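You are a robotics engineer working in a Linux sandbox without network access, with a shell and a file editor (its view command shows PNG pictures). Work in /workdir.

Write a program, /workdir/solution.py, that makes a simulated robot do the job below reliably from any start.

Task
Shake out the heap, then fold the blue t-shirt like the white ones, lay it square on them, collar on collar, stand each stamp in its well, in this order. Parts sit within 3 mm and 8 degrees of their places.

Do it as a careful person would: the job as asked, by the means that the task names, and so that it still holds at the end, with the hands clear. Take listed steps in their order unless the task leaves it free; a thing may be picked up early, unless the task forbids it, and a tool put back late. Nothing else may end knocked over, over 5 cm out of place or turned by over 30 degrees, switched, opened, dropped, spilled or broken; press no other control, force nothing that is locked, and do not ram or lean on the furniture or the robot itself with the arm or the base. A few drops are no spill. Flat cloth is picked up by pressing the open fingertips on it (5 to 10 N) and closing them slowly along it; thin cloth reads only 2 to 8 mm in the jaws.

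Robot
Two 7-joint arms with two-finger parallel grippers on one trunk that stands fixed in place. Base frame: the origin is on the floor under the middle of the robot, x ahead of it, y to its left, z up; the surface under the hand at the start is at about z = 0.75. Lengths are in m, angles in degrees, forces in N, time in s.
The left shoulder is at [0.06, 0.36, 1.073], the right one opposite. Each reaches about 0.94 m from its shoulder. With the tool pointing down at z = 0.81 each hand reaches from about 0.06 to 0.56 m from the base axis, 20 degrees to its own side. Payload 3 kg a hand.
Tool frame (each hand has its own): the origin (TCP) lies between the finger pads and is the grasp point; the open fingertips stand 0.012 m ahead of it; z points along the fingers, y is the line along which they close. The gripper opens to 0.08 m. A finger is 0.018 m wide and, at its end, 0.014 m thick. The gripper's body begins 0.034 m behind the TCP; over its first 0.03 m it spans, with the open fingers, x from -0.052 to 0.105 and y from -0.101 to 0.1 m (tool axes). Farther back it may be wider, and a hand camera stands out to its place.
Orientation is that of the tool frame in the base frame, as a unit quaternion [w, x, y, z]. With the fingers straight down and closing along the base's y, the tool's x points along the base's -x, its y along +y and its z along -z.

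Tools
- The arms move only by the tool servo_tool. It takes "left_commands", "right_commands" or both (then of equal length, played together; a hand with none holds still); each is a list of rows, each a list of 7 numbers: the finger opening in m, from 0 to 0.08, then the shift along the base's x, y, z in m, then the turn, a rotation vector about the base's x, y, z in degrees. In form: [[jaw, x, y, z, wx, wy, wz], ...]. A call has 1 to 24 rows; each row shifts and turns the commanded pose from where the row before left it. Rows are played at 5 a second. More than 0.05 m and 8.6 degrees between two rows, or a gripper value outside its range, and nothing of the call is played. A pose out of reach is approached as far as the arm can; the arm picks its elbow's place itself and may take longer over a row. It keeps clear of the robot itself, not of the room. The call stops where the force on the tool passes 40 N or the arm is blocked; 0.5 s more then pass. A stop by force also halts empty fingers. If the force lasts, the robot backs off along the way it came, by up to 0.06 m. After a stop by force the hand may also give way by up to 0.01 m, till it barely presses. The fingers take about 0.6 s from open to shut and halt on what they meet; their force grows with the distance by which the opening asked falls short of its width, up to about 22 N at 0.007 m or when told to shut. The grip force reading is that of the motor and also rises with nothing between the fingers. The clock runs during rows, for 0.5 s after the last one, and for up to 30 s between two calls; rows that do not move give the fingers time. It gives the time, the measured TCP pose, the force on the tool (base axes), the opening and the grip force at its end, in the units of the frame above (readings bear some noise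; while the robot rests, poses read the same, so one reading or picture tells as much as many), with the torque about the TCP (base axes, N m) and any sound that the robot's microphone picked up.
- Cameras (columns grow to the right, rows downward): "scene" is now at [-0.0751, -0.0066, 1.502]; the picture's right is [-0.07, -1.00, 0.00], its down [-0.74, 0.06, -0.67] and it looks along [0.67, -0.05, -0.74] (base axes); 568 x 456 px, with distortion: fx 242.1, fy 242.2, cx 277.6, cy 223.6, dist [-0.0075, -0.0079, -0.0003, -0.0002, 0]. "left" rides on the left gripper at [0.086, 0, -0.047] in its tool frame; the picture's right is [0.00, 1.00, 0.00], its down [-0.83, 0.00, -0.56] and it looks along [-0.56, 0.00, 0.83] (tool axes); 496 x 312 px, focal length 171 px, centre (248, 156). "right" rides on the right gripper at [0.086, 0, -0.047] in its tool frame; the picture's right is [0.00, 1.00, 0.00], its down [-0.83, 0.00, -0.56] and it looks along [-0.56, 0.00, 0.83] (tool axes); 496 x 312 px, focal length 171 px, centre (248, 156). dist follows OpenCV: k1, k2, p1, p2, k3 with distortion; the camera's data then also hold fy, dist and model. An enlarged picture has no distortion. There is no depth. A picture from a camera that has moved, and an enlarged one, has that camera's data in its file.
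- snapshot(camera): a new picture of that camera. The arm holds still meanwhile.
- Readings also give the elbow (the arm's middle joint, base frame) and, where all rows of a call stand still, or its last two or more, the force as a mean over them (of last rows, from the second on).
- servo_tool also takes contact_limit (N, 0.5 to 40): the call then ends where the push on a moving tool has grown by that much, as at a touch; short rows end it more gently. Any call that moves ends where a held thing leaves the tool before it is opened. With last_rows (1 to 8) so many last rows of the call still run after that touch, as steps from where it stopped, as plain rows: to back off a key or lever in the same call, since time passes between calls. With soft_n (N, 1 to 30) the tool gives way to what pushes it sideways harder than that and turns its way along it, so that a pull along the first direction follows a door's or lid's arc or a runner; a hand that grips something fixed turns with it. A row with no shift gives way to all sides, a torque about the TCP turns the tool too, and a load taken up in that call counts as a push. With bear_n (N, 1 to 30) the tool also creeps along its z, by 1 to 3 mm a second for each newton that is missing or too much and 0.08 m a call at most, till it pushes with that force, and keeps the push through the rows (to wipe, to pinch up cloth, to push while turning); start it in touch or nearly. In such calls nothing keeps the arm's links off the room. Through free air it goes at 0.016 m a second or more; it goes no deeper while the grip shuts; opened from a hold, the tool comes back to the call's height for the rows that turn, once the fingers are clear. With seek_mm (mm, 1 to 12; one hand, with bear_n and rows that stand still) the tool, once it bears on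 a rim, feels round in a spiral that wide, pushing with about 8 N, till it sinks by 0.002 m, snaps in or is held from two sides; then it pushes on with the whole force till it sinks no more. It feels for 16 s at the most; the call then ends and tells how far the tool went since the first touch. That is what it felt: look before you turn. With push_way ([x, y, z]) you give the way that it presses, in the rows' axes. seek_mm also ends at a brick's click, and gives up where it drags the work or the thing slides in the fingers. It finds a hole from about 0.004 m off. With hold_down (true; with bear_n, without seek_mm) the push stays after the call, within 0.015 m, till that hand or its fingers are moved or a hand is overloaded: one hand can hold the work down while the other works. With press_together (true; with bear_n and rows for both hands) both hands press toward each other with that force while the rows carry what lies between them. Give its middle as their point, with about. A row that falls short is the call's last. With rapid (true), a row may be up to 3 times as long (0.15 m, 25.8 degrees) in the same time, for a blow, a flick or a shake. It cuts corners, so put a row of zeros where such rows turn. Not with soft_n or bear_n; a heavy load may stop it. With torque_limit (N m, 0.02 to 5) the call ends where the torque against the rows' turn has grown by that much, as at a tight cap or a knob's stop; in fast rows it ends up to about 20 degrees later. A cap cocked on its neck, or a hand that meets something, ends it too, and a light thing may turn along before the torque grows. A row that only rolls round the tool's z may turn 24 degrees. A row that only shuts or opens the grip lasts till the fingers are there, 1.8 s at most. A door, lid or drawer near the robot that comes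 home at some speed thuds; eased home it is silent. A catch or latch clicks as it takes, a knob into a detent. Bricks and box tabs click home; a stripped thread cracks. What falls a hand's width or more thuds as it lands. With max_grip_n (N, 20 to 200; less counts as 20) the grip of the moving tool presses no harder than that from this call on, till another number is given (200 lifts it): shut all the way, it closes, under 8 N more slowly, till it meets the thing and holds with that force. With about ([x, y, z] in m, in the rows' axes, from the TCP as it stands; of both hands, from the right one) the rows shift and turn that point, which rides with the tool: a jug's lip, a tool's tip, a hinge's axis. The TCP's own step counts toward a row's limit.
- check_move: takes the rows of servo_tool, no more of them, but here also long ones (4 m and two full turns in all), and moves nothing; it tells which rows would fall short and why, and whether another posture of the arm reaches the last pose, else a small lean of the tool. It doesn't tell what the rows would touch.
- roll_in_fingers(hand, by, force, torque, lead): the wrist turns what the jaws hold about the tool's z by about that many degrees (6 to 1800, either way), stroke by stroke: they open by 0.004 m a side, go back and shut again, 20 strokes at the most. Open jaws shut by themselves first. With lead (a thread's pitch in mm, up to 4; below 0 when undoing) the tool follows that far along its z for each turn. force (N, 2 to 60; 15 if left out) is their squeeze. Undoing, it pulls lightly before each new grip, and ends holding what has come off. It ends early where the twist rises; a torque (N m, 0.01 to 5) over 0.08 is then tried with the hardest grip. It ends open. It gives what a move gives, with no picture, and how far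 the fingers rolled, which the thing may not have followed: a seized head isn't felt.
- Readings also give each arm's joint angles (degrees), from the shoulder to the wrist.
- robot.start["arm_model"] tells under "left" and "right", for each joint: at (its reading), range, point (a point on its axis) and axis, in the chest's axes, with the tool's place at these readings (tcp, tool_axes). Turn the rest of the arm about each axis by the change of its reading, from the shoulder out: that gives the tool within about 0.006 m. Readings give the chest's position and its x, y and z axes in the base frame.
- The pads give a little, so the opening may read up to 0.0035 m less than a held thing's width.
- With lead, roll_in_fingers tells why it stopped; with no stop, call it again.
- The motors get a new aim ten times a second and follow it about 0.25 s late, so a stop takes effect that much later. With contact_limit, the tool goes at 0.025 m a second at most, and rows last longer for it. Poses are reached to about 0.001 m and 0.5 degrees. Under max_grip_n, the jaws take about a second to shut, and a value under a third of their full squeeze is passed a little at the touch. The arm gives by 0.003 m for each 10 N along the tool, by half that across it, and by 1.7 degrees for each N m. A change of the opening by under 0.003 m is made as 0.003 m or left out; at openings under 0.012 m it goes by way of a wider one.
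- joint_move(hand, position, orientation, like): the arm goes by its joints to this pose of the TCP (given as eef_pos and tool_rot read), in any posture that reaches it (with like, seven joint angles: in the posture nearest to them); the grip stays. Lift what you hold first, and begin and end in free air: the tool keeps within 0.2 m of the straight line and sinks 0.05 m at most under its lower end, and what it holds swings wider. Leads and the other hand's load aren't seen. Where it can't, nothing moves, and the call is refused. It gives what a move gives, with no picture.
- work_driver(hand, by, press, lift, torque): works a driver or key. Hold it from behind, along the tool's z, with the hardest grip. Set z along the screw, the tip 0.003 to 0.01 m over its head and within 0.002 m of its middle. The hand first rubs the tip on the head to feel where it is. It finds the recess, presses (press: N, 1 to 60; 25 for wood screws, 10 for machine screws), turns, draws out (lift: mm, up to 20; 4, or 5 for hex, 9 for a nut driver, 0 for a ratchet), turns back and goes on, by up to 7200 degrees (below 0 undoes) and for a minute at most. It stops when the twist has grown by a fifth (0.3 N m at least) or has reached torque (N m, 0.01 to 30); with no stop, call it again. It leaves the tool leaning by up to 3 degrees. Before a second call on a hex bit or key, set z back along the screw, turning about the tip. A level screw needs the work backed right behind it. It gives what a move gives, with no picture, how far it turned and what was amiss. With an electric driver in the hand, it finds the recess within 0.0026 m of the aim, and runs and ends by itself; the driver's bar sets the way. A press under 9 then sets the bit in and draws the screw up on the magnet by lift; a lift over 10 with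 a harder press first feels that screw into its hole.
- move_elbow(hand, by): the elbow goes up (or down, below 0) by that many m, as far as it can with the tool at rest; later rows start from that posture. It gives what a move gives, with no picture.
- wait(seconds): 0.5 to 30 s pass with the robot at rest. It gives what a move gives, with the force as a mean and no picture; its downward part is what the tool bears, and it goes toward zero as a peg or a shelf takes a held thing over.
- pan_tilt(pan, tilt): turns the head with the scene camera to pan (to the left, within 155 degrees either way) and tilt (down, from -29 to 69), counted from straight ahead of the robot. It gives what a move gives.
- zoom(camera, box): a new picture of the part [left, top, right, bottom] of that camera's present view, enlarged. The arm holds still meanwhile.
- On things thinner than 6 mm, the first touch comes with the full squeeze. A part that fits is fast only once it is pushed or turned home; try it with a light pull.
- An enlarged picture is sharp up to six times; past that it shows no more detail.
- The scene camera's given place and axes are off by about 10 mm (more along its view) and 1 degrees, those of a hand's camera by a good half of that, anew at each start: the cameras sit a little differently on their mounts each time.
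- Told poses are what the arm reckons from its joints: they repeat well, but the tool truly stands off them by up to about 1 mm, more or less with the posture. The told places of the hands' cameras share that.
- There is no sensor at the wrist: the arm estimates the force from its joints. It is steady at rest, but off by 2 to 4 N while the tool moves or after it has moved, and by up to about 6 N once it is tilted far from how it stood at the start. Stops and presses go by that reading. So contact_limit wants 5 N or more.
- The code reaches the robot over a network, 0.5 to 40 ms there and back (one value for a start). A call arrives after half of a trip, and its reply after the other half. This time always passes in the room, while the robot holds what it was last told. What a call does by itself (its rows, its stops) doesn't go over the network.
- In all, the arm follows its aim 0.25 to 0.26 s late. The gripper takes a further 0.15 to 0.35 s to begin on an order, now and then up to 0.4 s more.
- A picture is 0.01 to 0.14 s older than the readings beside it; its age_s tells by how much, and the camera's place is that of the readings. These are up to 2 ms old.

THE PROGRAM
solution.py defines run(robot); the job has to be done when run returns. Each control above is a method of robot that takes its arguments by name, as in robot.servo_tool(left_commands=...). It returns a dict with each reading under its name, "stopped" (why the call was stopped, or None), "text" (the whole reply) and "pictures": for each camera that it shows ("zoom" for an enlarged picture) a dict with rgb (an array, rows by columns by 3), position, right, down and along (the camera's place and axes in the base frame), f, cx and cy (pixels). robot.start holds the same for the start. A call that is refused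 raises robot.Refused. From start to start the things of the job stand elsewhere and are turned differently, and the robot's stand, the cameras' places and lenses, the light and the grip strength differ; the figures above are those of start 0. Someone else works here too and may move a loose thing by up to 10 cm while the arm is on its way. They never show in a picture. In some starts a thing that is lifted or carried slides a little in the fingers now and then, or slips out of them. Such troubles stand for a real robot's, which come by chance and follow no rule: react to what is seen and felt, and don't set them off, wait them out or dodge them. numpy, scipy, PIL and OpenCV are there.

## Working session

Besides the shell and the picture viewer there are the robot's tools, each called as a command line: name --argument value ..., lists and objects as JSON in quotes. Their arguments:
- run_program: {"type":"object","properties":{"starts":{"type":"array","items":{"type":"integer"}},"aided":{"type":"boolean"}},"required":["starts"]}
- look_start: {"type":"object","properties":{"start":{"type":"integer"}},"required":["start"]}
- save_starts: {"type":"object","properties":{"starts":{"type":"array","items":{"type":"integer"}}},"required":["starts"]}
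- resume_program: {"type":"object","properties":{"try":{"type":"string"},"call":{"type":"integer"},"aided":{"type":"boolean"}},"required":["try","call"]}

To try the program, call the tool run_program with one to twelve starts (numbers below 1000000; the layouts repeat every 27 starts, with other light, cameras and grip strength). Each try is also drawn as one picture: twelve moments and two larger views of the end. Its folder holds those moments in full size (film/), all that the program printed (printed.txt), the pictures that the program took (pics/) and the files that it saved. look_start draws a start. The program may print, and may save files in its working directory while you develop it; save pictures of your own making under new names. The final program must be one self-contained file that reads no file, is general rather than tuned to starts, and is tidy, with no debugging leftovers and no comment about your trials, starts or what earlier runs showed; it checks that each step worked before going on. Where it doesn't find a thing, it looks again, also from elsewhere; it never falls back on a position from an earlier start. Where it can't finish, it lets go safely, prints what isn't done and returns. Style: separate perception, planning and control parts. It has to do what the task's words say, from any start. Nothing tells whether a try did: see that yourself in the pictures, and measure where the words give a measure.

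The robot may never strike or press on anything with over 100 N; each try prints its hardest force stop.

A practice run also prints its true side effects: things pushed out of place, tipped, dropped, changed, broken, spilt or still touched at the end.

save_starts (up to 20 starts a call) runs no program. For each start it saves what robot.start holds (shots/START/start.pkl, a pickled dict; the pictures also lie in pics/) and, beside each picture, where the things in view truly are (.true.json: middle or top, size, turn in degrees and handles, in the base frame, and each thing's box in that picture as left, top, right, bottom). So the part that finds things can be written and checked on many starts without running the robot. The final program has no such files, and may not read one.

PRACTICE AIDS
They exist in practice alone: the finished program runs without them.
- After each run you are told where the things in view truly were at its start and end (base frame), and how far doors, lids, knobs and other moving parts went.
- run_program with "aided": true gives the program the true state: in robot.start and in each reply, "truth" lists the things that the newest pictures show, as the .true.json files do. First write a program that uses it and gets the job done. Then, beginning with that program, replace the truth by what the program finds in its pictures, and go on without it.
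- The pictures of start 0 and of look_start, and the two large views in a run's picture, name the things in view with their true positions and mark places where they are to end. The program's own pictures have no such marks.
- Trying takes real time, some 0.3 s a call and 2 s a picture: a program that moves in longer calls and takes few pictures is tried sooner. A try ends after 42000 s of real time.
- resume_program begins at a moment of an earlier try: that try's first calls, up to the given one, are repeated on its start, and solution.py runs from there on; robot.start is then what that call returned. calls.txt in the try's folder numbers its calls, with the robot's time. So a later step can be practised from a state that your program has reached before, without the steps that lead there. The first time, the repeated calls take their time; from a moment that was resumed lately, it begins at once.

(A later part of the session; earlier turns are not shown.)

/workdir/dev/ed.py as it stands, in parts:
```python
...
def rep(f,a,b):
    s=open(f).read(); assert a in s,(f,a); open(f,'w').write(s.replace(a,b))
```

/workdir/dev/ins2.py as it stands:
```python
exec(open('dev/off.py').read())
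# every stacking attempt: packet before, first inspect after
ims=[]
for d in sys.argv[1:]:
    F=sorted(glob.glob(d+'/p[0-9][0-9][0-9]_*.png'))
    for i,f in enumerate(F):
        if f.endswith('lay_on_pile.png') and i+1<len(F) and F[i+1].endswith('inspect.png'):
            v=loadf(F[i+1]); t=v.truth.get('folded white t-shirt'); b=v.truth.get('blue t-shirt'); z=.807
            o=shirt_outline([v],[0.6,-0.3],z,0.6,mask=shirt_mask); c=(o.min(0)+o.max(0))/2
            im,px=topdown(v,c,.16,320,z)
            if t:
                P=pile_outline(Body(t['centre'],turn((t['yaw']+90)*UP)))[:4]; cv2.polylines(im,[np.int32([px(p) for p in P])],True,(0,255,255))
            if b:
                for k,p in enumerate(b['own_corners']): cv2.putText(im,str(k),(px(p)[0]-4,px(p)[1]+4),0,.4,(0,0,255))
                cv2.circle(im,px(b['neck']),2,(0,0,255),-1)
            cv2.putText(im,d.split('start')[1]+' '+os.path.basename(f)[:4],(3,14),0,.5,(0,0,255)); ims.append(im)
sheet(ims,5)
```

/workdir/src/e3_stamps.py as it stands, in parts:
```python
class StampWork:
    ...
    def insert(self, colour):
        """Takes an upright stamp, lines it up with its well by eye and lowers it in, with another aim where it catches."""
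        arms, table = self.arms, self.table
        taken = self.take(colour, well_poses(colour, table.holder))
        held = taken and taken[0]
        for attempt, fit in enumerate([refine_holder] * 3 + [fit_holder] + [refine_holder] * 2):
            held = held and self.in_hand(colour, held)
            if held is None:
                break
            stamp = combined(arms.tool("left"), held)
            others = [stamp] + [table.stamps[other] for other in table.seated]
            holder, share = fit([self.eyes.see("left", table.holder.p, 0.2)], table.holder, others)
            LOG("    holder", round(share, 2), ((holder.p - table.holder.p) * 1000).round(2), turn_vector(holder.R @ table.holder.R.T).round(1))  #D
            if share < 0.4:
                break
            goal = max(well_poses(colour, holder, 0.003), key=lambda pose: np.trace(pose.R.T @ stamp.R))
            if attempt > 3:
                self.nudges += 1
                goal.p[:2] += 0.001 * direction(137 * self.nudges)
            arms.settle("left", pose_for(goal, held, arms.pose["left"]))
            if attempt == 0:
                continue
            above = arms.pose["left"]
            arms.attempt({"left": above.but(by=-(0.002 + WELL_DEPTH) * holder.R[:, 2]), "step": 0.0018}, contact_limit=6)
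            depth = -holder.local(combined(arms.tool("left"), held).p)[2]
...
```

```bash
cd /workdir; cat src/e4_shirt.py | cut -c1-200
```

```text
class ClothHands:
    """Pinches, carries and releases cloth."""

    def __init__(self, table):
        self.table, self.arms, self.eyes = table, table.arms, table.eyes

    def holding(self):
        return [hand for hand in HANDS if self.arms.pose[hand].jaw == 0 and self.arms.width(hand) > 0.0012]

    def press(self, poses):
        """Sets the open fingertips on the cloth till they press on it."""
        arms = self.arms
        high, low = ({hand: pose.but(by=height * UP) for hand, pose in poses.items()} for height in (0.065, 0.018))
        arms.run(*arms.way_to(high), {**low, "rows": 3}, low)
        free = {hand: arms.force(hand)[2] for hand in poses}
        for _ in range(4):
            arms.attempt({**poses, "step": 0.006})
            push = {hand: arms.force(hand)[2] - free[hand] for hand in poses}
            LOG("    press", {h[0]: (arms.tool(h).p.round(4).tolist(), round(float(f), 1)) for h, f in push.items()})  #D
            poses = {hand: arms.pose[hand].but(by=0.0003 * (force - 8) * UP) for hand, force in push.items() if not 4 < force < 16}
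            if not poses:
                return

    def follow(self, plan, jaw=0.0):
        return self.arms.attempt(*[{**{hand: pose.but(jaw=jaw) for hand, pose in zip(plan, poses)}, "step": 0.04}
                                   for poses in zip(*plan.values())], max_grip_n=200)

    def pinch_again(self, plan, pressed):
        """Lets go of thin pinches and takes them anew, nearer to the cloth's edge."""
        outward = {hand: 0.008 * unit(at_height(poses[0].p - poses[2].p, 0)) for hand, poses in plan.items()}
        low = {hand: pressed[hand].but(by=outward[hand]) for hand in plan}
        self.follow({hand: [pressed[hand].but(by=0.012 * UP)] for hand in plan})
        self.arms.attempt({**{hand: pose.but(by=0.012 * UP) for hand, pose in low.items()}, "rows": 4}, {**low, "step": 0.005})
        self.follow({hand: [low[hand], poses[1]] for hand, poses in plan.items()})
        LOG("    again", {h[0]: self.arms.width(h) for h in plan})  #D

    def carry(self, plan, thickness=0.0):
        """Pinches the cloth at the first of each hand's poses and follows the others; False if a hand did not keep it."""
        self.press({hand: poses[0] for hand, poses in plan.items()})
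        pressed = dict(self.arms.pose)
        self.follow({hand: [pressed[hand], poses[1]] for hand, poses in plan.items()})
        LOG("    pinched", {h[0]: self.arms.width(h) for h in plan})  #D
        if thickness and (thin := {hand: poses for hand, poses in plan.items() if self.arms.width(hand) < thickness}):
            self.pinch_again(thin, pressed)
        if not set(plan) <= set(self.holding()):
            self.follow({hand: [poses[0].but(by=0.012 * UP)] for hand, poses in plan.items()})
            return False
        return self.follow({hand: poses[2:] for hand, poses in plan.items()}) and set(plan) <= set(self.holding())

    def release(self, *hands, jaw=0.035):
        opened = {hand: self.arms.pose[hand].but(jaw=jaw) for hand in hands}
        self.arms.attempt(opened, {hand: pose.but(z=max(pose.p[2], TRAVEL_HEIGHT)) for hand, pose in opened.items()})

    def within_reach(self, plan):
        """Whether the robot expects to get to a plan's pinches and to follow it."""
        way = self.arms.way_to({hand: poses[0].but(by=0.065 * UP) for hand, poses in plan.items()})
        return self.arms.can(*way, *[dict(zip(plan, poses)) for poses in zip(*plan.values())])

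    def fold(self, grips, jaw):
        """Does grips together; the fingers open that far before the last point of their paths."""
        plans = fold_plans(grips, self.arms.pose, self.table.obstacles())
        if not plans:
            raise Trouble("the shirt lies out of reach")
        plan = plans[0]
        if len(plan) == 1:
            self.arms.park(other_hand(*plan))
        elif not self.within_reach(plan):
            self.arms.park(*HANDS)
            plan = next(filter(self.within_reach, plans), plan)
        if self.carry({hand: poses[:-1] for hand, poses in plan.items()}, 0.0025):
            self.follow({hand: poses[-2:] for hand, poses in plan.items()}, jaw)
        self.release(*plan, jaw=jaw)

    def top_view(self, middle, size, z=CLOTH):
        """A view of the whole shirt from the right hand's camera, and the shirt's outline."""
        self.arms.park("left")
        for _ in range(4):
            view = self.eyes.look("right", at_height(middle, z), size, 0.92 * size, az=0, lean=24)
            self.arms.unwind("right")
            outline = shirt_outline([view], middle, z, mask=blue_mask if z == CLOTH else shirt_mask)
            if outline is None:
                outline = self.table.search("blue shirt", lambda seen: shirt_outline([seen], [0.6, -0.2], z, 0.6), "right")
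            elif view.clear(view.pixels(outline + 0.03 * (outline - outline.mean(axis=0)))).all():
                return view, outline
            middle = (outline.min(axis=0) + outline.max(axis=0)) / 2
            size = min(0.62, max(size + 0.05, np.ptp(outline[:, 0]) + 0.16))
        raise Trouble("the blue shirt could not be seen whole")


class Unfolding(ClothHands):
    """Shakes the heap out and lays the shirt open, face down, with its collar toward the robot."""

    def __init__(self, table):
        super().__init__(table)
        between = (table.board[1] + pile_outline(table.pile)[:, 1].max()) / 2
        self.middle = np.array([max(table.edge + 0.2, 0.56), max(between, table.board[1] - 0.25), CLOTH])

    def take_tip(self, hand, tips):
        """Pinches the first of the tips that the hand reaches; whether it then holds cloth."""
        table, other = self.table, other_hand(hand)
        other_arm = arm_balls(other, self.arms.pose[other])[0] + [0, 0, 0, 0.04]
        for point, inward in tips:
            if depth_inside(pile_outline(table.pile)[:4], [point])[0] > 0.004:
                point, obstacles = at_height(point, PILE_TOP + 0.003), other_arm
            else:
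                point, obstacles = at_height(point, floor_at(point, table.board)), np.vstack([table.obstacles(), other_arm])
            cost, plan = plan_grips([tip_grip(hand, point, inward)], [hand], self.arms.pose, obstacles)
            LOG("  tip", hand, point.round(3), round(inward), NEAR(point))  #D
            if cost < COST_LIMIT and point[0] > table.edge + 0.02:
                return self.carry(plan)
        return False

    def pick_up(self, toward):
        """The right hand takes the shirt by its left cuff, or else by a corner on the side that toward points to.

        Returns whether the shirt lay on the pile."""
        view, outline = self.top_view(self.middle, 0.44)
        middle, size = outline.mean(axis=0), np.ptp(outline, axis=0).max() + 0.08
        if on_pile := depth_inside(pile_outline(self.table.pile)[:4], [middle])[0] > 0.02:
            outline, toward = self.top_view(middle, 0.38, ON_PILE)[1], self.table.pile.R @ [0.1, -0.1, 0]
        elif size < 0.38:
            views = [self.eyes.look("right", middle, size, 0.36, side, az=0) for side in (-20, 20)]
            outline = shirt_outline([view, *views], middle, mask=heap_mask)
        if outline is None:
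            raise Trouble("the blue shirt was moved")
        if self.take_tip("right", find_tips(outline, outline.mean(axis=0) - toward)) and on_pile:
            self.arms.run({"right": self.arms.pose["right"].but(p=at_height(self.table.pile.p, TABLE + 0.36)), "step": 0.06})
        return on_pile

    def hang(self, hand, spot):
        """Lets the shirt hang from one hand over a spot and shakes it."""
        heights = (0.55, 0.62, 0.55, 0.62, 0.55)
        legs = [{hand: holding_pose(hand, at_height(spot, TABLE + height)), "step": 0.1} for height in heights]
        self.arms.run({hand: holding_pose(hand, at_height(self.middle, TABLE + 0.35)), "step": 0.08}, *legs)

    def trail(self, hand, start, way, end_height):
        """Hangs the shirt up and lets it trail on the table along a way."""
        self.hang(hand, start)
        spots = ((start, 0.51), (start + 0.3 * way, 0.43), (start + way, end_height))
        self.arms.run(*[{hand: holding_pose(hand, at_height(spot, TABLE + height)), "step": 0.06} for spot, height in spots])

    def take_lowest(self, hand):
        """The free hand takes the corner that hangs lowest from the other one."""
        holder = other_hand(hand)
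        start, way = self.middle + [0.05, 0.015 - 0.075 * SIDE[holder], 0], np.array([-0.17, 0.31 * SIDE[holder], 0])
        self.arms.park(hand)
        self.trail(holder, start, way, 0.26)
        outline = shirt_outline([self.eyes.look(hand, start + 0.15 * way, 0.34, 0.32, az=0, lean=24)], start, reach=0.25)
        if outline is None:
            self.free_hands()
            return False
        return self.take_tip(hand, [corner_at(outline, np.argmin(outline @ way))])

    def stretch(self):
        """Holds the shirt taut between the hands and shakes it.

        Returns their distance, the shape in which the shirt hangs and whether its front faces the robot."""
        arms, middle = self.arms, np.array([self.middle[0] - 0.09, self.middle[1], TABLE + 0.5])
        width = np.clip(np.linalg.norm(arms.pose["left"].p - arms.pose["right"].p) + 0.03, 0.3, 0.4)
        arms.run(holding_leg(middle, width, 0.08))
        apart = {hand: arms.pose[hand].but(by=[0, SIDE[hand] * (0.56 - width) / 2, 0]) for hand in HANDS}
        arms.attempt({**apart, "step": 0.01}, contact_limit=5.5)
        width = arms.tool("left").p[1] - arms.tool("right").p[1] - 0.015
        arms.run(*[holding_leg(middle + [shift, 0, shift], width, 0.14) for shift in (0, 0.05, -0.03, 0.05, -0.03, 0)])
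        spots = hanging_spots(arms.tool("left").p, arms.tool("right").p)
        arms.call("wait", seconds=0.5)
        view = self.eyes.see("scene", middle - 0.17 * UP, 0.62)
        LOG("  stretch", round(width, 3), [NEAR(arms.tool(h).p) for h in HANDS])  #D
        if len(self.holding()) < 2:
            raise Trouble("the shirt slipped out of the fingers")
        return width, hanging_shape(view, spots), shows_print(view, spots)

    def lay(self, width, way, height):
        """Draws the stretched shirt over the table, away from the robot (way 1) or toward it (-1)."""
        spots = ((-0.25, 0.41, 0.08), (-0.2, 0.28, 0.06), (0.04, 0.09, 0.06), (0.14, height, 0.04))
        self.arms.run(*[holding_leg(at_height(self.middle + [way * x, 0, 0], TABLE + z), width, step) for x, z, step in spots])

    def take_free_sleeve(self, hem_hand, width, crosswise):
        """Lays out the shirt held by a cuff and the hem, and takes the other cuff; returns the hand that takes it.

        If the shirt is held crosswise, by the wrong cuff for that hand, both hands let go and that hand takes it."""
        hand = other_hand(hem_hand) if crosswise else hem_hand
        self.lay(width, 1, 0.075)
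        self.release(*{hand, hem_hand})
        if crosswise:
            self.arms.park(hem_hand)
        near = self.middle + [-0.05, 0.07 * SIDE[hem_hand], 0]
        outline = shirt_outline([self.eyes.look(hand, near, 0.36, 0.33, az=0, lean=24)], near, reach=0.25)
        if outline is not None:
            way = np.where(outline[:, 0] < self.middle[0], outline @ [-1, SIDE[hem_hand], 0], -np.inf)
            self.take_tip(hand, [corner_at(outline, np.argmax(way))])
        return hand

    def hold_by_cuffs(self, toward):
        """Changes grip till the shirt hangs from both cuffs; returns the distance of the hands."""
        newest, by_fold = "right", False
        for _ in range(16):
            holding = self.holding()
            LOG(" holding", holding, STATE(self.arms))  #D
            with suppress(Trouble):
                if not holding:
                    by_fold = self.pick_up(toward)
                elif len(holding) == 1:
                    newest = other_hand(holding[0])
                    if self.take_lowest(newest) and by_fold:
                        self.release(holding[0])
                        by_fold = False
                else:
                    width, shape, front = self.stretch()
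                    if width > 0.37 and hangs_square(shape):
                        return width
                    match = {hand: diagonal_match(shape, hand) + 0.1 * (hand == newest) for hand in HANDS}
                    LOG("    match", np.round(list(match.values()), 2))  #D
                    if width > 0.42 and max(match.values()) > 0.62:
                        newest = self.take_free_sleeve(max(HANDS, key=match.get), width, front)
                    else:
                        self.release(other_hand(newest))
        raise Trouble("the shirt could not be taken by its cuffs")

    def hang_by_hem(self):
        """Takes the hem of the laid shirt by its corners and shakes the shirt out; returns the distance of the hands."""
        for _ in range(3):
            corners = find_hem(self.top_view(self.middle + [0.02, 0, 0], 0.54)[1])
            if corners is None:
                raise Trouble("the hem does not lie flat")
            plan = plan_grips([corner_grip(corners[hand]) for hand in HANDS], HANDS, self.arms.pose, self.table.obstacles())[1]
            LOG("  hem", [(NEAR(q[0].p), round(float(q[0].p[0]), 2)) for q in plan.values()])  #D
            if self.carry(plan):
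                break
            self.release(*HANDS)
        else:
            raise Trouble("the hem could not be picked up")
        hem, width = (corners["left"] + corners["right"]) / 2, np.linalg.norm(corners["left"] - corners["right"]) - 0.015
        spots = ((0.13, 0.2, 0.06), (0.23, 0.36, 0.06), *[(0.23, z, 0.1) for z in (0.58, 0.48, 0.58, 0.48, 0.58, 0.48)])
        self.arms.run(*[holding_leg(hem + [-x, 0, z], width, step) for x, z, step in spots])
        if len(self.holding()) < 2:
            raise Trouble("the hem slipped out of the fingers")
        return width

    def spread(self, width):
        """Lays the shirt that hangs by its hem down from the collar on; returns the frame at the middle of the hem."""
        place = folding_place(self.table.edge, self.table.board, self.table.pile)
        LOG("place", place.p.round(3), "edge", self.table.edge)  #D
        spots = ((0.44, 0.46, 0.05), (0.43, 0.41, 0.03), (0.35, 0.34, 0.05), (0.14, 0.13, 0.05), (0.017, 0.025, 0.04))
        self.arms.run(*[holding_leg(place.world([x, 0, z]), width, step) for x, z, step in spots])
        self.release(*HANDS)
        return place

    def lay_open(self):
        """Returns the frame at the middle of the hem, and the outline of the open shirt."""
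        toward = np.zeros(3)
        for _ in range(4):
            try:
                self.lay(self.hold_by_cuffs(toward), -1, 0.065)
                self.release(*HANDS)
                frame = self.spread(self.hang_by_hem())
                view, outline = self.top_view(frame.world([0.19, 0, 0]), 0.56)
                LOG("  open", TRUTH.get("blue t-shirt", {}).get("lies_open"))  #D
                if shows_print(view, level_grid(frame.world([0.27, 0, 0]), 0.09, STEP)):
                    toward = np.array([-0.1, 0.2, 0])
                elif outline_area(outline) > 0.095:
                    return frame, outline
            except Trouble as trouble:
                LOG("TROUBLE", trouble)  #D
                self.free_hands()
                toward = np.array([-0.1, -0.2, 0])
        raise Trouble("the blue shirt could not be laid open")

    def free_hands(self):
        """Lays down what the hands still hold in the middle of the free table."""
        if len(self.holding()) == 2:
            self.arms.attempt(holding_leg(at_height(self.middle, TABLE + 0.45), 0.28, 0.06))
            self.release("left")
        for hand in self.holding():
            with suppress(Trouble):
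                self.arms.park(other_hand(hand))
                self.trail(hand, self.middle + [0.14, 0, 0], np.array([-0.25, 0, 0]), 0.035)
        self.arms.let_go()


class Folding(ClothHands):
    """Folds the open shirt to a packet that lies face down."""

    def fold_sides(self, frame, outline):
        """Returns the long strip's frame and outline."""
        table, edges = self.table, {1: OPEN_EDGE, -1: OPEN_EDGE}
        for side in (1, -1):
            frame = fit_panel(outline, frame, 0.21, edges)
            for _ in range(3):
                grips = side_grips(outline, frame, side, table.edge, table.board, table.obstacles())
                LOG("  side", side, frame.p.round(3), round(heading(frame.R[:, 0])), (side_edge(outline, frame, side, np.arange(0.02, 0.41, 0.06)) * 1000).round(), len(grips))  #D
                if not grips:
                    break
                self.fold(grips, 0.018)
                outline = self.top_view(frame.world([0.19, 0, 0]), 0.56)[1]
                frame = fit_panel(outline, frame, 0.21, {-side: edges[-side]})
            edges[side] = FOLDED_EDGE
        frame = fit_panel(outline, frame, 0.34, edges)
        length, width, _ = np.ptp(frame.local(outline), axis=0)
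        if length < 0.33 or width > 0.25:
            raise Trouble("the sides of the shirt did not stay folded")
        return frame, outline

    def fold_hem(self, frame, outline):
        """Returns the packet's outline, the frame at the middle of its fold, and its length."""
        for _ in range(3):
            self.fold(hem_grips(outline, frame), 0.035)
            outline, hem = self.top_view(frame.world([0.3, 0, 0]), 0.4)[1], frame
            frame = fit_panel(outline, frame, 0.13, {1: FOLDED_EDGE, -1: FOLDED_EDGE})
            length = SHIRT_LENGTH + 0.01 - hem.local(frame.p)[0]
            LOG("  packet", frame.p.round(3), round(heading(frame.R[:, 0])), round(length, 3), frame.local(outline).min(0).round(3)[1], frame.local(outline).max(0).round(3)[:2])  #D
            if abs(length - PILE_LENGTH) < 0.04:
                return outline, frame, length
            if length < 0.4:
                break
        raise Trouble("the hem could not be folded up")


class Stacking(ClothHands):
    """Lays the packet on the pile, which is pushed into the reach of both hands for that and back afterwards."""

    def __init__(self, table):
        super().__init__(table)
        self.home = None

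    def push_pile(self, side, lean, cost):
        """Pushes the pile to where its cost is least; False if there is nothing to gain."""
        arms, table = self.arms, self.table
        poses, pushed = plan_push(table.pile, side, lean, cost)
        if cost(pushed) > cost(table.pile) - 0.6:
            return False
        arms.park("left")
        arms.travel(right=poses[0].but(z=SWING_HEIGHT))
        arms.unwind("right")
        arms.attempt(*[{"right": pose, "step": 0.035} for pose in (poses[0], *poses, poses[-1])])
        LOG("    pushed", STATE(arms).split("|")[1])  #D
        pushed = combined(arms.tool("right"), relative(tool_body(poses[-1]), pushed))
        table.pile = Body(at_height(pushed.p, PILE_TOP), turn(heading(pushed.R[:, 0]) * UP))
        back = arms.pose["right"].but(by=at_height(-0.03 * direction(arms.pose["right"].az), 0))
        arms.run(*[{"right": pose, "step": 0.035} for pose in (back, back, back.but(z=TRAVEL_HEIGHT + 0.03))])
        return True

    def fetch_pile(self, outline):
        """Pushes the pile next to the packet that has this outline."""
        table = self.table
        table.find_pile()
        self.home = self.home or table.pile
        for _ in range(3):
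            LOG("  pile", table.pile.p.round(3), round(heading(table.pile.R[:, 0])), stacking_cost(table.pile, outline, table.edge).round(1))  #D
            if not self.push_pile(1, 14, lambda pile: stacking_cost(pile, outline, table.edge)):
                break
            table.find_pile()
        if stacking_cost(table.pile, outline, table.edge) > 3:
            raise Trouble("the pile could not be brought into the reach of both hands")

    def return_pile(self, load=None):
        """Pushes the pile back to where it lay; load is the frame of the packet on it, in the pile's own."""
        def cost(pile):
            return np.hypot(np.linalg.norm(pile.p - self.home.p) / 0.02, turn_vector(pile.R @ self.home.R.T)[2] / 10)

        table = self.table
        for lean in (27, 20, 14):
            if self.home is None or cost(table.pile) < 1.2 or not self.push_pile(-1, lean, cost):
                return
            if load is None:
                with suppress(Trouble):
                    table.find_pile()
            else:
                table.pile = combined(self.inspect(load)[2], relative(load, Body(np.zeros(3), np.eye(3))))
            LOG("  returned", table.pile.p.round(3), round(heading(table.pile.R[:, 0])), round(cost(table.pile), 1))  #D

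    def inspect(self, load):
        """A view of the packet that lies about at load on the pile, its outline, and the frame at the middle of its fold."""
        pile = self.table.pile
        view, outline = self.top_view(pile.p, 0.38, ON_PILE)
        return view, outline, fit_panel(outline, combined(pile, load), 0.17, {1: FOLDED_EDGE, -1: FOLDED_EDGE})

    def lay_on_pile(self, outline, packet, length):
        hanging, laying = stacking_plan(outline, packet, length, self.table.pile)
        for _ in range(3):
            if self.carry(hanging, 0.004):
                break
            if self.arms.pose["right"].p[2] > TRAVEL_HEIGHT:
                raise Trouble("the folded shirt did not get over the pile")
            self.release(*HANDS, jaw=0.04)
        else:
            raise Trouble("the folded shirt could not be picked up")
        self.arms.call("wait", seconds=1.0)
        self.eyes.see("scene", self.table.pile.world([0.1, 0, 0.12]), 0.42)  #D
        if not self.follow(laying):
            raise Trouble("the folded shirt could not be laid down")
        self.release(*HANDS, jaw=0.04)

    def stack(self, outline, packet, length):
        """Returns the untidiness of the stacked shirt."""
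        self.fetch_pile(outline)
        self.lay_on_pile(outline, packet, length)
        pile = self.table.pile
        view, outline, packet = self.inspect(Body([-PILE_LENGTH / 2, 0, 0], np.eye(3)))
        flaw = untidiness(view, outline, packet, pile)
        self.return_pile(relative(pile, packet) if depth_inside(outline, [pile.p])[0] > 0.04 else None)
        return flaw
```

```bash
cd /workdir; python - <<'E'
import sys; sys.path.insert(0,'dev')
from ed import *
f='src/e3_stamps.py'
rep(f,"enumerate([refine_holder] * 3 + [fit_holder] + [refine_holder] * 2):","enumerate([refine_holder] + [refine_holder, fit_holder] * 3):")
rep(f,"if attempt > 3:","if attempt > 4:")
E
rm -rf src_v13; cp -r src src_v13; bash dev/build.sh src/f_main.py dev/run_all.py; python -c "import ast;ast.parse(open('solution.py').read())"
```

```text
(no output)
```

run_program --starts '[39,45,46,49,50,51,60,44,48,43,52,58]' --aided true

```text
start 39: the program ran to its end; ended at 487 s after 420 calls; force stops 0; side effects: none; picture: runs/030_start39/film.png
truly, at the start (base frame, m): blue t-shirt middle [0.595, -0.238, 0.782], its own corners (two of the hem, then the upper outer ends) [[0.68, -0.224, 0.752], [0.604, -0.243, 0.751], [0.547, -0.14, 0.751], [0.652, -0.312, 0.751]], the middle of its top edge [0.505, -0.211, 0.752], 20% lying open; stamp holder middle [0.646, 0.126, 0.768], turned -90.0 degrees; round stamp middle [0.55, 0.196, 0.784], turned -159.0 degrees; square stamp middle [0.519, 0.033, 0.784], turned 150.0 degrees; triangular stamp middle [0.465, 0.124, 0.784], turned -115.0 degrees; hexagonal stamp middle [0.551, 0.098, 0.784], turned 40.0 degrees; oval stamp middle [0.464, -0.029, 0.762], turned 5.0 degrees; stamp board middle [0.576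, 0.126, 0.754], turned -90.0 degrees; folded white t-shirt middle [0.56, -0.548, 0.781], turned -82.0 degrees; folded white t-shirt middle [0.562, -0.551, 0.76], turned -84.0 degrees
truly, at the end (base frame, m): blue t-shirt middle [0.56, -0.537, 0.806], its own corners (two of the hem, then the upper outer ends) [[0.639, -0.437, 0.795], [0.642, -0.545, 0.803], [0.585, -0.601, 0.803], [0.577, -0.517, 0.796]], the middle of its top edge [0.677, -0.517, 0.793], 28% lying open; stamp holder middle [0.646, 0.126, 0.768], turned -90.0 degrees; round stamp middle [0.671, 0.182, 0.792], turned -166.0 degrees; square stamp middle [0.671, 0.126, 0.792], turned 180.0 degrees; triangular stamp middle [0.671, 0.069, 0.792], turned -90.0 degrees; hexagonal stamp middle [0.62, 0.155, 0.792], turned 30.0 degrees; oval stamp middle [0.62, 0.096, 0.792], turned -89.0 degrees; folded white t-shirt middle [0.567, -0.536, 0.781], turned -78.0 degrees; folded white t-shirt middle [0.569, -0.535, 0.76], turned -81.0 degrees

start 45: the program ran to its end; ended at 494 s after 418 calls; force stops 0; side effects: none; picture: runs/030_start45/film.png
truly, at the start (base frame, m): blue t-shirt middle [0.595, -0.238, 0.782], its own corners (two of the hem, then the upper outer ends) [[0.68, -0.223, 0.752], [0.604, -0.243, 0.751], [0.547, -0.14, 0.751], [0.652, -0.312, 0.751]], the middle of its top edge [0.506, -0.211, 0.752], 20% lying open; stamp holder middle [0.646, 0.126, 0.768], turned -90.0 degrees; round stamp middle [0.425, 0.203, 0.784], turned -20.0 degrees; square stamp middle [0.534, 0.158, 0.784], turned -70.0 degrees; triangular stamp middle [0.465, 0.124, 0.784], turned -115.0 degrees; hexagonal stamp middle [0.531, 0.051, 0.784], turned 106.0 degrees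; oval stamp middle [0.547, 0.28, 0.762], turned -18.0 degrees; stamp board middle [0.576, 0.126, 0.754], turned -90.0 degrees; folded white t-shirt middle [0.596, -0.564, 0.781], turned -81.0 degrees
truly, at the end (base frame, m): blue t-shirt middle [0.585, -0.563, 0.807], its own corners (two of the hem, then the upper outer ends) [[0.683, -0.47, 0.797], [0.672, -0.581, 0.796], [0.626, -0.595, 0.817], [0.606, -0.626, 0.802]], the middle of its top edge [0.698, -0.536, 0.793], 26% lying open; stamp holder middle [0.646, 0.126, 0.768], turned -90.0 degrees; round stamp middle [0.671, 0.182, 0.792], turned -15.0 degrees; square stamp middle [0.671, 0.126, 0.792], turned -90.0 degrees; triangular stamp middle [0.672, 0.07, 0.792], turned -90.0 degrees; hexagonal stamp middle [0.62, 0.156, 0.792], turned 90.0 degrees; oval stamp middle [0.62, 0.097, 0.792], turned -89.0 degrees; folded white t-shirt middle [0.594, -0.558, 0.781], turned -79.0 degrees; folded white t-shirt middle [0.596, -0.558, 0.76], turned -81.0 degrees

start 46: the program ran to its end; ended at 466 s after 398 calls; force stops 0; side effects: none; picture: runs/030_start46/film.png
truly, at the start (base frame, m): blue t-shirt middle [0.597, -0.22, 0.782], its own corners (two of the hem, then the upper outer ends) [[0.512, -0.235, 0.752], [0.588, -0.215, 0.751], [0.645, -0.318, 0.751], [0.54, -0.146, 0.751]], the middle of its top edge [0.686, -0.247, 0.752], 20% lying open; stamp holder middle [0.646, 0.126, 0.768], turned -90.0 degrees; round stamp middle [0.438, 0.106, 0.784], turned 152.0 degrees; square stamp middle [0.551, 0.109, 0.784], turned 68.0 degrees; triangular stamp middle [0.475, 0.208, 0.784], turned -155.0 degrees; hexagonal stamp middle [0.403, 0.026, 0.779], turned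 152.0 degrees; oval stamp middle [0.409, 0.239, 0.775], turned -123.0 degrees; stamp board middle [0.576, 0.126, 0.754], turned -90.0 degrees
truly, at the end (base frame, m): blue t-shirt middle [0.547, -0.557, 0.807], its own corners (two of the hem, then the upper outer ends) [[0.615, -0.442, 0.798], [0.64, -0.58, 0.801], [0.572, -0.62, 0.802], [0.568, -0.555, 0.796]], the middle of its top edge [0.652, -0.51, 0.793], 29% lying open; stamp holder middle [0.646, 0.126, 0.768], turned -90.0 degrees; round stamp middle [0.671, 0.182, 0.792], turned 150.0 degrees; square stamp middle [0.67, 0.126, 0.792], turned 90.0 degrees; triangular stamp middle [0.664, 0.066, 0.792], turned 150.0 degrees; hexagonal stamp middle [0.62, 0.155, 0.792], turned 150.0 degrees; oval stamp middle [0.619, 0.097, 0.792], turned -91.0 degrees; folded white t-shirt middle [0.554, -0.551, 0.781], turned -65.0 degrees; folded white t-shirt middle [0.556, -0.559, 0.76], turned -68.0 degrees

start 49: the program ran to its end; ended at 575 s after 525 calls; force stops 0; side effects: none; picture: runs/030_start49/film.png
truly, at the start (base frame, m): blue t-shirt middle [0.595, -0.188, 0.782], its own corners (two of the hem, then the upper outer ends) [[0.68, -0.173, 0.752], [0.604, -0.193, 0.751], [0.547, -0.09, 0.751], [0.652, -0.262, 0.751]], the middle of its top edge [0.506, -0.161, 0.752], 20% lying open; stamp holder middle [0.646, 0.176, 0.768], turned -90.0 degrees; round stamp middle [0.466, 0.162, 0.784], turned -59.0 degrees; square stamp middle [0.534, 0.208, 0.784], turned -70.0 degrees; triangular stamp middle [0.529, 0.063, 0.78], turned -175.0 degrees; hexagonal stamp middle [0.532, 0.14, 0.784], turned -75.0 degrees; oval stamp middle [0.464, 0.24, 0.784], turned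 -30.0 degrees; stamp board middle [0.576, 0.176, 0.754], turned -90.0 degrees
truly, at the end (base frame, m): blue t-shirt middle [0.555, -0.498, 0.808], its own corners (two of the hem, then the upper outer ends) [[0.664, -0.433, 0.793], [0.655, -0.53, 0.796], [0.55, -0.561, 0.807], [0.577, -0.475, 0.8]], the middle of its top edge [0.665, -0.504, 0.793], 26% lying open; stamp holder middle [0.645, 0.176, 0.768], turned -91.0 degrees; round stamp middle [0.671, 0.232, 0.792], turned -45.0 degrees; square stamp middle [0.671, 0.176, 0.792], turned -91.0 degrees; triangular stamp middle [0.663, 0.116, 0.792], turned 149.0 degrees; hexagonal stamp middle [0.619, 0.205, 0.792], turned -90.0 degrees; oval stamp middle [0.619, 0.147, 0.792], turned -90.0 degrees; folded white t-shirt middle [0.564, -0.494, 0.781], turned -85.0 degrees; folded white t-shirt middle [0.566, -0.498, 0.76], turned -87.0 degrees

start 50: the program ran to its end; ended at 493 s after 426 calls; force stops 0; side effects: none; picture: runs/030_start50/film.png
truly, at the start (base frame, m): blue t-shirt middle [0.595, -0.188, 0.782], its own corners (two of the hem, then the upper outer ends) [[0.68, -0.174, 0.752], [0.604, -0.193, 0.751], [0.547, -0.09, 0.751], [0.652, -0.262, 0.751]], the middle of its top edge [0.505, -0.161, 0.752], 20% lying open; stamp holder middle [0.646, 0.176, 0.768], turned -90.0 degrees; round stamp middle [0.45, 0.061, 0.779], turned -121.0 degrees; square stamp middle [0.426, 0.25, 0.784], turned 63.0 degrees; triangular stamp middle [0.514, 0.194, 0.784], turned 22.0 degrees; hexagonal stamp middle [0.552, 0.103, 0.784], turned -29.0 degrees; oval stamp middle [0.459, 0.325, 0.762], turned -150.0 degrees; stamp board middle [0.576, 0.176, 0.754], turned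 -90.0 degrees; folded white t-shirt middle [0.56, -0.537, 0.781], turned -96.0 degrees
truly, at the end (base frame, m): blue t-shirt middle [0.553, -0.523, 0.807], its own corners (two of the hem, then the upper outer ends) [[0.653, -0.496, 0.801], [0.648, -0.558, 0.8], [0.555, -0.58, 0.804], [0.569, -0.518, 0.802]], the middle of its top edge [0.66, -0.53, 0.794], 26% lying open; stamp holder middle [0.646, 0.176, 0.768], turned -90.0 degrees; round stamp middle [0.671, 0.231, 0.792], turned -121.0 degrees; square stamp middle [0.672, 0.176, 0.792], turned 90.0 degrees; triangular stamp middle [0.665, 0.124, 0.792], turned 29.0 degrees; hexagonal stamp middle [0.62, 0.205, 0.792], turned -31.0 degrees; oval stamp middle [0.62, 0.146, 0.792], turned -90.0 degrees; folded white t-shirt middle [0.563, -0.526, 0.781], turned -93.0 degrees; folded white t-shirt middle [0.563, -0.535, 0.76], turned -95.0 degrees

start 51: the program ran to its end; ended at 500 s after 440 calls; force stops 0; side effects: none; picture: runs/030_start51/film.png
truly, at the start (base frame, m): blue t-shirt middle [0.597, -0.27, 0.782], its own corners (two of the hem, then the upper outer ends) [[0.512, -0.285, 0.752], [0.588, -0.265, 0.751], [0.645, -0.368, 0.751], [0.54, -0.196, 0.751]], the middle of its top edge [0.686, -0.297, 0.752], 20% lying open; stamp holder middle [0.646, 0.076, 0.768], turned -90.0 degrees; round stamp middle [0.403, -0.02, 0.779], turned -20.0 degrees; square stamp middle [0.406, 0.224, 0.763], turned -159.0 degrees; triangular stamp middle [0.403, 0.06, 0.779], turned 103.0 degrees; hexagonal stamp middle [0.496, 0.075, 0.784], turned 40.0 degrees; oval stamp middle [0.46, -0.06, 0.762], turned 118.0 degrees; stamp board middle [0.576, 0.076, 0.754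], turned -90.0 degrees
truly, at the end (base frame, m): blue t-shirt middle [0.596, -0.606, 0.808], its own corners (two of the hem, then the upper outer ends) [[0.626, -0.475, 0.783], [0.687, -0.609, 0.801], [0.599, -0.631, 0.811], [0.631, -0.619, 0.807]], the middle of its top edge [0.694, -0.55, 0.793], 28% lying open; stamp holder middle [0.646, 0.076, 0.768], turned -90.0 degrees; round stamp middle [0.671, 0.132, 0.792], turned -15.0 degrees; square stamp middle [0.671, 0.076, 0.792], turned -90.0 degrees; triangular stamp middle [0.664, 0.024, 0.792], turned 30.0 degrees; hexagonal stamp middle [0.62, 0.105, 0.792], turned 30.0 degrees; oval stamp middle [0.62, 0.047, 0.792], turned 90.0 degrees; folded white t-shirt middle [0.601, -0.603, 0.781], turned -58.0 degrees; folded white t-shirt middle [0.602, -0.612, 0.76], turned -60.0 degrees

start 60: the program ran to its end; ended at 512 s after 448 calls; force stops 0; side effects: none; picture: runs/030_start60/film.png
truly, at the start (base frame, m): blue t-shirt middle [0.647, -0.17, 0.782], its own corners (two of the hem, then the upper outer ends) [[0.562, -0.185, 0.752], [0.638, -0.165, 0.751], [0.695, -0.268, 0.751], [0.59, -0.096, 0.751]], the middle of its top edge [0.736, -0.197, 0.752], 20% lying open; stamp holder middle [0.696, 0.176, 0.768], turned -90.0 degrees; round stamp middle [0.472, 0.062, 0.779], turned 102.0 degrees; square stamp middle [0.473, 0.165, 0.784], turned -159.0 degrees; triangular stamp middle [0.54, 0.109, 0.784], turned -86.0 degrees; hexagonal stamp middle [0.601, 0.109, 0.784], turned -39.0 degrees; oval stamp middle [0.588, 0.321, 0.762], turned 145.0 degrees; stamp board middle [0.626, 0.176, 0.754], turned -90.0 degrees; folded white t-shirt middle [0.604,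 -0.518, 0.781], turned -67.0 degrees; folded white t-shirt middle [0.607, -0.526, 0.76], turned -69.0 degrees
truly, at the end (base frame, m): blue t-shirt middle [0.591, -0.521, 0.806], its own corners (two of the hem, then the upper outer ends) [[0.668, -0.391, 0.78], [0.696, -0.546, 0.796], [0.63, -0.597, 0.805], [0.595, -0.522, 0.796]], the middle of its top edge [0.697, -0.482, 0.793], 29% lying open; stamp holder middle [0.696, 0.176, 0.768], turned -90.0 degrees; round stamp middle [0.721, 0.233, 0.792], turned 90.0 degrees; square stamp middle [0.721, 0.176, 0.792], turned -180.0 degrees; triangular stamp middle [0.722, 0.12, 0.792], turned -90.0 degrees; hexagonal stamp middle [0.67, 0.206, 0.792], turned -30.0 degrees; oval stamp middle [0.67, 0.147, 0.792], turned 90.0 degrees; folded white t-shirt middle [0.603, -0.516, 0.781], turned -73.0 degrees; folded white t-shirt middle [0.605, -0.519, 0.76], turned -75.0 degrees

start 44: the program ran to its end; ended at 1242 s after 858 calls; force stops 0; side effects: none; picture: runs/030_start44/film.png
truly, at the start (base frame, m): blue t-shirt middle [0.545, -0.238, 0.782], its own corners (two of the hem, then the upper outer ends) [[0.63, -0.224, 0.752], [0.554, -0.243, 0.751], [0.497, -0.14, 0.751], [0.602, -0.312, 0.751]], the middle of its top edge [0.455, -0.211, 0.752], 20% lying open; stamp holder middle [0.596, 0.126, 0.768], turned -90.0 degrees; round stamp middle [0.474, 0.217, 0.784], turned 178.0 degrees; square stamp middle [0.527, -0.025, 0.763], turned -163.0 degrees; triangular stamp middle [0.375, 0.131, 0.784], turned -135.0 degrees; hexagonal stamp middle [0.398, 0.283, 0.764], turned -154.0 degrees; oval stamp middle [0.412, -0.008, 0.762], turned 134.0 degrees; stamp board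 middle [0.526, 0.126, 0.754], turned -90.0 degrees; folded white t-shirt middle [0.531, -0.509, 0.781], turned -69.0 degrees; folded white t-shirt middle [0.533, -0.516, 0.76], turned -71.0 degrees
truly, at the end (base frame, m): blue t-shirt middle [0.529, -0.505, 0.808], its own corners (two of the hem, then the upper outer ends) [[0.596, -0.396, 0.794], [0.617, -0.519, 0.803], [0.571, -0.566, 0.813], [0.542, -0.527, 0.818]], the middle of its top edge [0.634, -0.454, 0.793], 28% lying open; stamp holder middle [0.595, 0.126, 0.768], turned -90.0 degrees; round stamp middle [0.62, 0.182, 0.792], turned 180.0 degrees; square stamp middle [0.621, 0.126, 0.792], turned 179.0 degrees; triangular stamp middle [0.621, 0.069, 0.792], turned -90.0 degrees; hexagonal stamp middle [0.569, 0.155, 0.792], turned 90.0 degrees; oval stamp middle [0.569, 0.097, 0.792], turned 90.0 degrees; folded white t-shirt middle [0.537, -0.499, 0.781], turned -69.0 degrees; folded white t-shirt middle [0.538, -0.501, 0.76], turned -71.0 degrees

start 48: the program ran to its end; ended at 864 s after 632 calls; force stops 0; side effects: none; picture: runs/030_start48/film.png
truly, at the start (base frame, m): blue t-shirt middle [0.495, -0.238, 0.782], its own corners (two of the hem, then the upper outer ends) [[0.58, -0.223, 0.752], [0.504, -0.243, 0.751], [0.447, -0.14, 0.751], [0.552, -0.312, 0.751]], the middle of its top edge [0.406, -0.211, 0.752], 20% lying open; stamp holder middle [0.546, 0.126, 0.768], turned -90.0 degrees; round stamp middle [0.336, 0.01, 0.779], turned 37.0 degrees; square stamp middle [0.432, 0.192, 0.784], turned 88.0 degrees; triangular stamp middle [0.347, 0.086, 0.784], turned 8.0 degrees; hexagonal stamp middle [0.413, 0.014, 0.78], turned 141.0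 degrees; oval stamp middle [0.411, 0.118, 0.784], turned 151.0 degrees; stamp board middle [0.476, 0.126, 0.754], turned -90.0 degrees; folded white t-shirt middle [0.472, -0.611, 0.781], turned -71.0 degrees; folded white t-shirt middle [0.475, -0.616, 0.76], turned -74.0 degrees
truly, at the end (base frame, m): blue t-shirt middle [0.466, -0.609, 0.806], its own corners (two of the hem, then the upper outer ends) [[0.53, -0.485, 0.753], [0.555, -0.634, 0.797], [0.458, -0.623, 0.797], [0.509, -0.564, 0.796]], the middle of its top edge [0.579, -0.584, 0.793], 30% lying open; stamp holder middle [0.558, 0.123, 0.768], turned -82.0 degrees; round stamp middle [0.576, 0.182, 0.792], turned 36.0 degrees; square stamp middle [0.583, 0.126, 0.792], turned 98.0 degrees; triangular stamp middle [0.583, 0.074, 0.792], turned 37.0 degrees; hexagonal stamp middle [0.529, 0.148, 0.792], turned 158.0 degrees; oval stamp middle [0.536, 0.092, 0.792], turned 97.0 degrees; folded white t-shirt middle [0.477, -0.613, 0.781], turned -75.0 degrees; folded white t-shirt middle [0.479, -0.608, 0.76], turned -76.0 degrees

start 43: the program ran to its end; ended at 1062 s after 739 calls; force stops 0; side effects: none; picture: runs/030_start43/film.png
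truly, at the start (base frame, m): blue t-shirt middle [0.695, -0.088, 0.782], its own corners (two of the hem, then the upper outer ends) [[0.78, -0.074, 0.752], [0.704, -0.093, 0.751], [0.647, 0.01, 0.751], [0.752, -0.162, 0.751]], the middle of its top edge [0.606, -0.061, 0.752], 20% lying open; stamp holder middle [0.659, 0.39, 0.766], turned 90.0 degrees; round stamp middle [0.538, 0.184, 0.784], turned 92.0 degrees; square stamp middle [0.609, 0.272, 0.784], turned 3.0 degrees; triangular stamp middle [0.502, 0.306, 0.775], turned 88.0 degrees; hexagonal stamp middle [0.56, 0.367, 0.784], turned 76.0 degrees; oval stamp middle [0.671, 0.149, 0.762], turned -121.0 degrees; stamp board middle [0.676, 0.276, 0.754], turned -90.0 degrees; folded white t-shirt middle [0.68, -0.457, 0.781], turned -62.0 degrees; folded white t-shirt middle [0.682, -0.469, 0.76], turned -64.0 degrees
truly, at the end (base frame, m): blue t-shirt middle [0.673, -0.447, 0.808], its own corners (two of the hem, then the upper outer ends) [[0.74, -0.371, 0.801], [0.783, -0.459, 0.807], [0.705, -0.446, 0.814], [0.714, -0.435, 0.805]], the middle of its top edge [0.779, -0.419, 0.802], 27% lying open; stamp holder middle [0.659, 0.389, 0.766], turned 90.0 degrees; round stamp middle [0.634, 0.336, 0.796], turned 89.0 degrees; square stamp middle [0.634, 0.392, 0.791], turned 90.0 degrees; triangular stamp middle [0.634, 0.447, 0.786], turned 90.0 degrees; hexagonal stamp middle [0.685, 0.362, 0.793], turned 90.0 degrees; oval stamp middle [0.685, 0.421, 0.788], turned 89.0 degrees; folded white t-shirt middle [0.684, -0.448, 0.781], turned -67.0 degrees; folded white t-shirt middle [0.686, -0.452, 0.76], turned -69.0 degrees

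start 52: the program ran to its end; ended at 484 s after 426 calls; force stops 0; side effects: none; picture: runs/030_start52/film.png
truly, at the start (base frame, m): blue t-shirt middle [0.495, -0.288, 0.782], its own corners (two of the hem, then the upper outer ends) [[0.58, -0.273, 0.752], [0.504, -0.293, 0.751], [0.447, -0.19, 0.751], [0.552, -0.362, 0.751]], the middle of its top edge [0.406, -0.261, 0.752], 20% lying open; stamp holder middle [0.546, 0.076, 0.768], turned -90.0 degrees; round stamp middle [0.403, -0.039, 0.775], turned 163.0 degrees; square stamp middle [0.439, 0.17, 0.784], turned -108.0 degrees; triangular stamp middle [0.337, 0.053, 0.784], turned -121.0 degrees; hexagonal stamp middle [0.428, 0.067, 0.784], turned -34.0 degrees; oval stamp middle [0.353, 0.227, 0.762], turned 153.0 degrees; stamp board middle [0.476, 0.076, 0.754], turned -90.0 degrees; folded white t-shirt middle [0.499, -0.591, 0.781], turned -98.0 degrees
truly, at the end (base frame, m): blue t-shirt middle [0.486, -0.582, 0.806], its own corners (two of the hem, then the upper outer ends) [[0.608, -0.514, 0.797], [0.565, -0.63, 0.795], [0.491, -0.655, 0.81], [0.518, -0.568, 0.796]], the middle of its top edge [0.6, -0.588, 0.793], 27% lying open; stamp holder middle [0.546, 0.076, 0.768], turned -90.0 degrees; round stamp middle [0.571, 0.132, 0.792], turned 165.0 degrees; square stamp middle [0.571, 0.076, 0.792], turned -90.0 degrees; triangular stamp middle [0.571, 0.02, 0.792], turned -90.0 degrees; hexagonal stamp middle [0.52, 0.105, 0.792], turned -30.0 degrees; oval stamp middle [0.52, 0.047, 0.792], turned 90.0 degrees; folded white t-shirt middle [0.497, -0.586, 0.781], turned -97.0 degrees; folded white t-shirt middle [0.495, -0.598, 0.76], turned -99.0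 degrees

start 58: the program ran to its end; ended at 769 s after 593 calls; force stops 0; side effects: none; picture: runs/030_start58/film.png
truly, at the start (base frame, m): blue t-shirt middle [0.595, -0.088, 0.782], its own corners (two of the hem, then the upper outer ends) [[0.68, -0.074, 0.752], [0.604, -0.093, 0.751], [0.547, 0.01, 0.751], [0.652, -0.162, 0.751]], the middle of its top edge [0.506, -0.061, 0.752], 20% lying open; stamp holder middle [0.646, 0.276, 0.768], turned -90.0 degrees; round stamp middle [0.42, 0.124, 0.765], turned -176.0 degrees; square stamp middle [0.532, 0.365, 0.784], turned 111.0 degrees; triangular stamp middle [0.51, 0.207, 0.784], turned -90.0 degrees; hexagonal stamp middle [0.55, 0.26, 0.784], turned 11.0 degrees; oval stamp middle [0.427, 0.256, 0.784], turned -75.0 degrees; stamp board middle [0.576, 0.276, 0.754], turned -90.0 degrees; folded white t-shirt middle [0.581, -0.42, 0.781], turned -80.0 degrees
truly, at the end (base frame, m): blue t-shirt middle [0.574, -0.415, 0.806], its own corners (two of the hem, then the upper outer ends) [[0.671, -0.33, 0.794], [0.654, -0.453, 0.798], [0.618, -0.445, 0.807], [0.589, -0.369, 0.803]], the middle of its top edge [0.69, -0.399, 0.792], 28% lying open; stamp holder middle [0.646, 0.276, 0.768], turned -90.0 degrees; round stamp middle [0.671, 0.332, 0.792], turned 166.0 degrees; square stamp middle [0.671, 0.277, 0.792], turned 90.0 degrees; triangular stamp middle [0.672, 0.22, 0.792], turned -90.0 degrees; hexagonal stamp middle [0.62, 0.306, 0.792], turned 30.0 degrees; oval stamp middle [0.62, 0.247, 0.792], turned -91.0 degrees; folded white t-shirt middle [0.577, -0.414, 0.781], turned -80.0 degrees; folded white t-shirt middle [0.579, -0.409, 0.76], turned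 -81.0 degrees
```

```bash
cd /workdir; grep "neat\|packet\|TROUBLE\|LATE\|CRASH" runs/030_start*/log.txt | cut -c10-190; python dev/ins2.py runs/030_start*; cat runs/030_start*/printed.txt
```

```text
start39/log.txt:323/2515   packet [ 0.594 -0.134  0.755] -180 0.222 -0.096 [0.226 0.096]
start39/log.txt:359/2921   neat [[0, -4], [1, 2]] w 176 turn 1.4 collar -9 [0.14 0.08 0.4  0.18 0.35 0.52 0.35] 0.828
start43/log.txt:342/2496   packet [ 0.641 -0.072  0.755] 178 0.223 -0.098 [0.216 0.096]
start43/log.txt:382/3021   neat [[-1, 0], [-5, 14]] w 179 turn 2.4 collar 0 [0.57 0.57 0.46 0.3  0.95 0.41 0.  ] 0.832
start43/log.txt:671/5925 TROUBLE the shirt could not be taken by its cuffs
start43/log.txt:875/7377   packet [ 0.632 -0.055  0.755] -178 0.224 -0.094 [0.211 0.099]
start43/log.txt:912/7601   neat [[-1, -3], [-8, 0]] w 176 turn 3.8 collar -13 [0.33 0.36 0.58 0.48 0.29 0.84 0.51] 0.832
start44/log.txt:300/2323   packet [ 0.56  -0.138  0.755] -180 0.216 -0.097 [0.224 0.096]
start44/log.txt:341/2837   neat [[0, 8], [0, 19]] w 195 turn 1.2 collar -21 [0.75 1.06 0.52 0.15 0.73 1.1  0.85] 0.83
start44/log.txt:729/6529   packet [ 0.568 -0.123  0.755] -178 0.219 -0.089 [0.222 0.089]
start44/log.txt:767/6763   neat [[1, -4], [-3, 12]] w 176 turn 3.4 collar -12 [0.48 0.31 0.51 0.42 0.78 0.91 0.48] 0.833
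start44/log.txt:1032/8598   packet [ 0.558 -0.132  0.755] -177 0.216 -0.095 [0.225 0.098]
start44/log.txt:1072/8869   neat [[-3, 2], [-1, -1]] w 178 turn 2.1 collar 1 [0.13 0.18 0.41 0.26 0.52 0.05 0.04] 0.833
start45/log.txt:305/2622   packet [ 0.591 -0.145  0.755] -178 0.219 -0.092 [0.226 0.093]
start45/log.txt:343/3039   neat [[-3, -5], [-1, -6]] w 162 turn -2.1 collar -1 [0.24 0.42 0.51 0.26 0.67 0.08 0.04] 0.828
start46/log.txt:296/2476   packet [ 0.599 -0.139  0.755] -177 0.223 -0.095 [0.224 0.098]
start46/log.txt:334/2938   neat [[0, 1], [0, 0]] w 180 turn -0.7 collar -4 [0.03 0.04 0.39 0.09 0.39 0.1  0.16] 0.829
start48/log.txt:394/3575   packet [ 0.562 -0.138  0.755] 177 0.223 -0.089 [0.222 0.091]
start48/log.txt:441/3976   neat [[8, 3], [7, 32]] w 187 turn 4.2 collar -23 [1.29 1.43 0.41 0.53 1.3  1.52 0.9 ] 0.827
start48/log.txt:683/5860   packet [ 0.557 -0.128  0.755] -178 0.216 -0.097 [0.217 0.098]
start48/log.txt:733/6185   neat [[-4, -3], [2, 15]] w 183 turn 3.7 collar -1 [0.6  0.47 0.44 0.46 0.61 0.51 0.03] 0.83
start49/log.txt:332/2704   packet [ 0.59  -0.088  0.755] 178 0.218 -0.092 [0.225 0.093]
start49/log.txt:371/3159   neat [[-2, -1], [-7, -6]] w 170 turn -3.7 collar -17 [0.27 0.36 0.58 0.46 0.31 0.37 0.66] 0.833
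start50/log.txt:301/2535   packet [ 0.589 -0.087  0.755] 176 0.211 -0.097 [0.228 0.094]
start50/log.txt:338/2959   neat [[-3, -6], [-9, -2]] w 172 turn 0.3 collar -3 [0.35 0.49 0.46 0.04 0.32 0.22 0.13] 0.831
start51/log.txt:307/2488   packet [ 0.573 -0.181  0.755] -178 0.217 -0.095 [0.227 0.101]
start51/log.txt:356/3032   neat [[-3, 0], [-1, 8]] w 177 turn 2.7 collar -10 [0.32 0.33 0.46 0.34 0.74 0.57 0.38] 0.832
start52/log.txt:289/2545   packet [ 0.555 -0.199  0.755] -178 0.215 -0.093 [0.225 0.091]
start52/log.txt:327/2947   neat [[3, -5], [-5, 3]] w 175 turn 1.8 collar 7 [0.2  0.07 0.54 0.22 0.43 0.11 0.26] 0.828
start58/log.txt:325/2643   packet [ 0.596 -0.067  0.755] 178 0.223 -0.092 [0.224 0.09 ]
start58/log.txt:360/3046   neat [[-3, -1], [-3, 27]] w 188 turn 3.7 collar -3 [1.07 1.04 0.54 0.46 0.84 0.76 0.11] 0.831
start58/log.txt:609/5182   packet [ 0.591 -0.066  0.755] -179 0.219 -0.096 [0.221 0.097]
start58/log.txt:646/5404   neat [[-1, 3], [2, 0]] w 181 turn -0.7 collar -10 [0.12 0.11 0.49 0.09 0.41 0.28 0.38] 0.826
start60/log.txt:325/2764   packet [ 0.622 -0.089  0.755] 178 0.222 -0.096 [0.239 0.104]
start60/log.txt:364/3182   neat [[0, 6], [-5, 11]] w 181 turn 0.9 collar 4 [0.46 0.7  0.5  0.11 0.84 0.03 0.16] 0.829
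```

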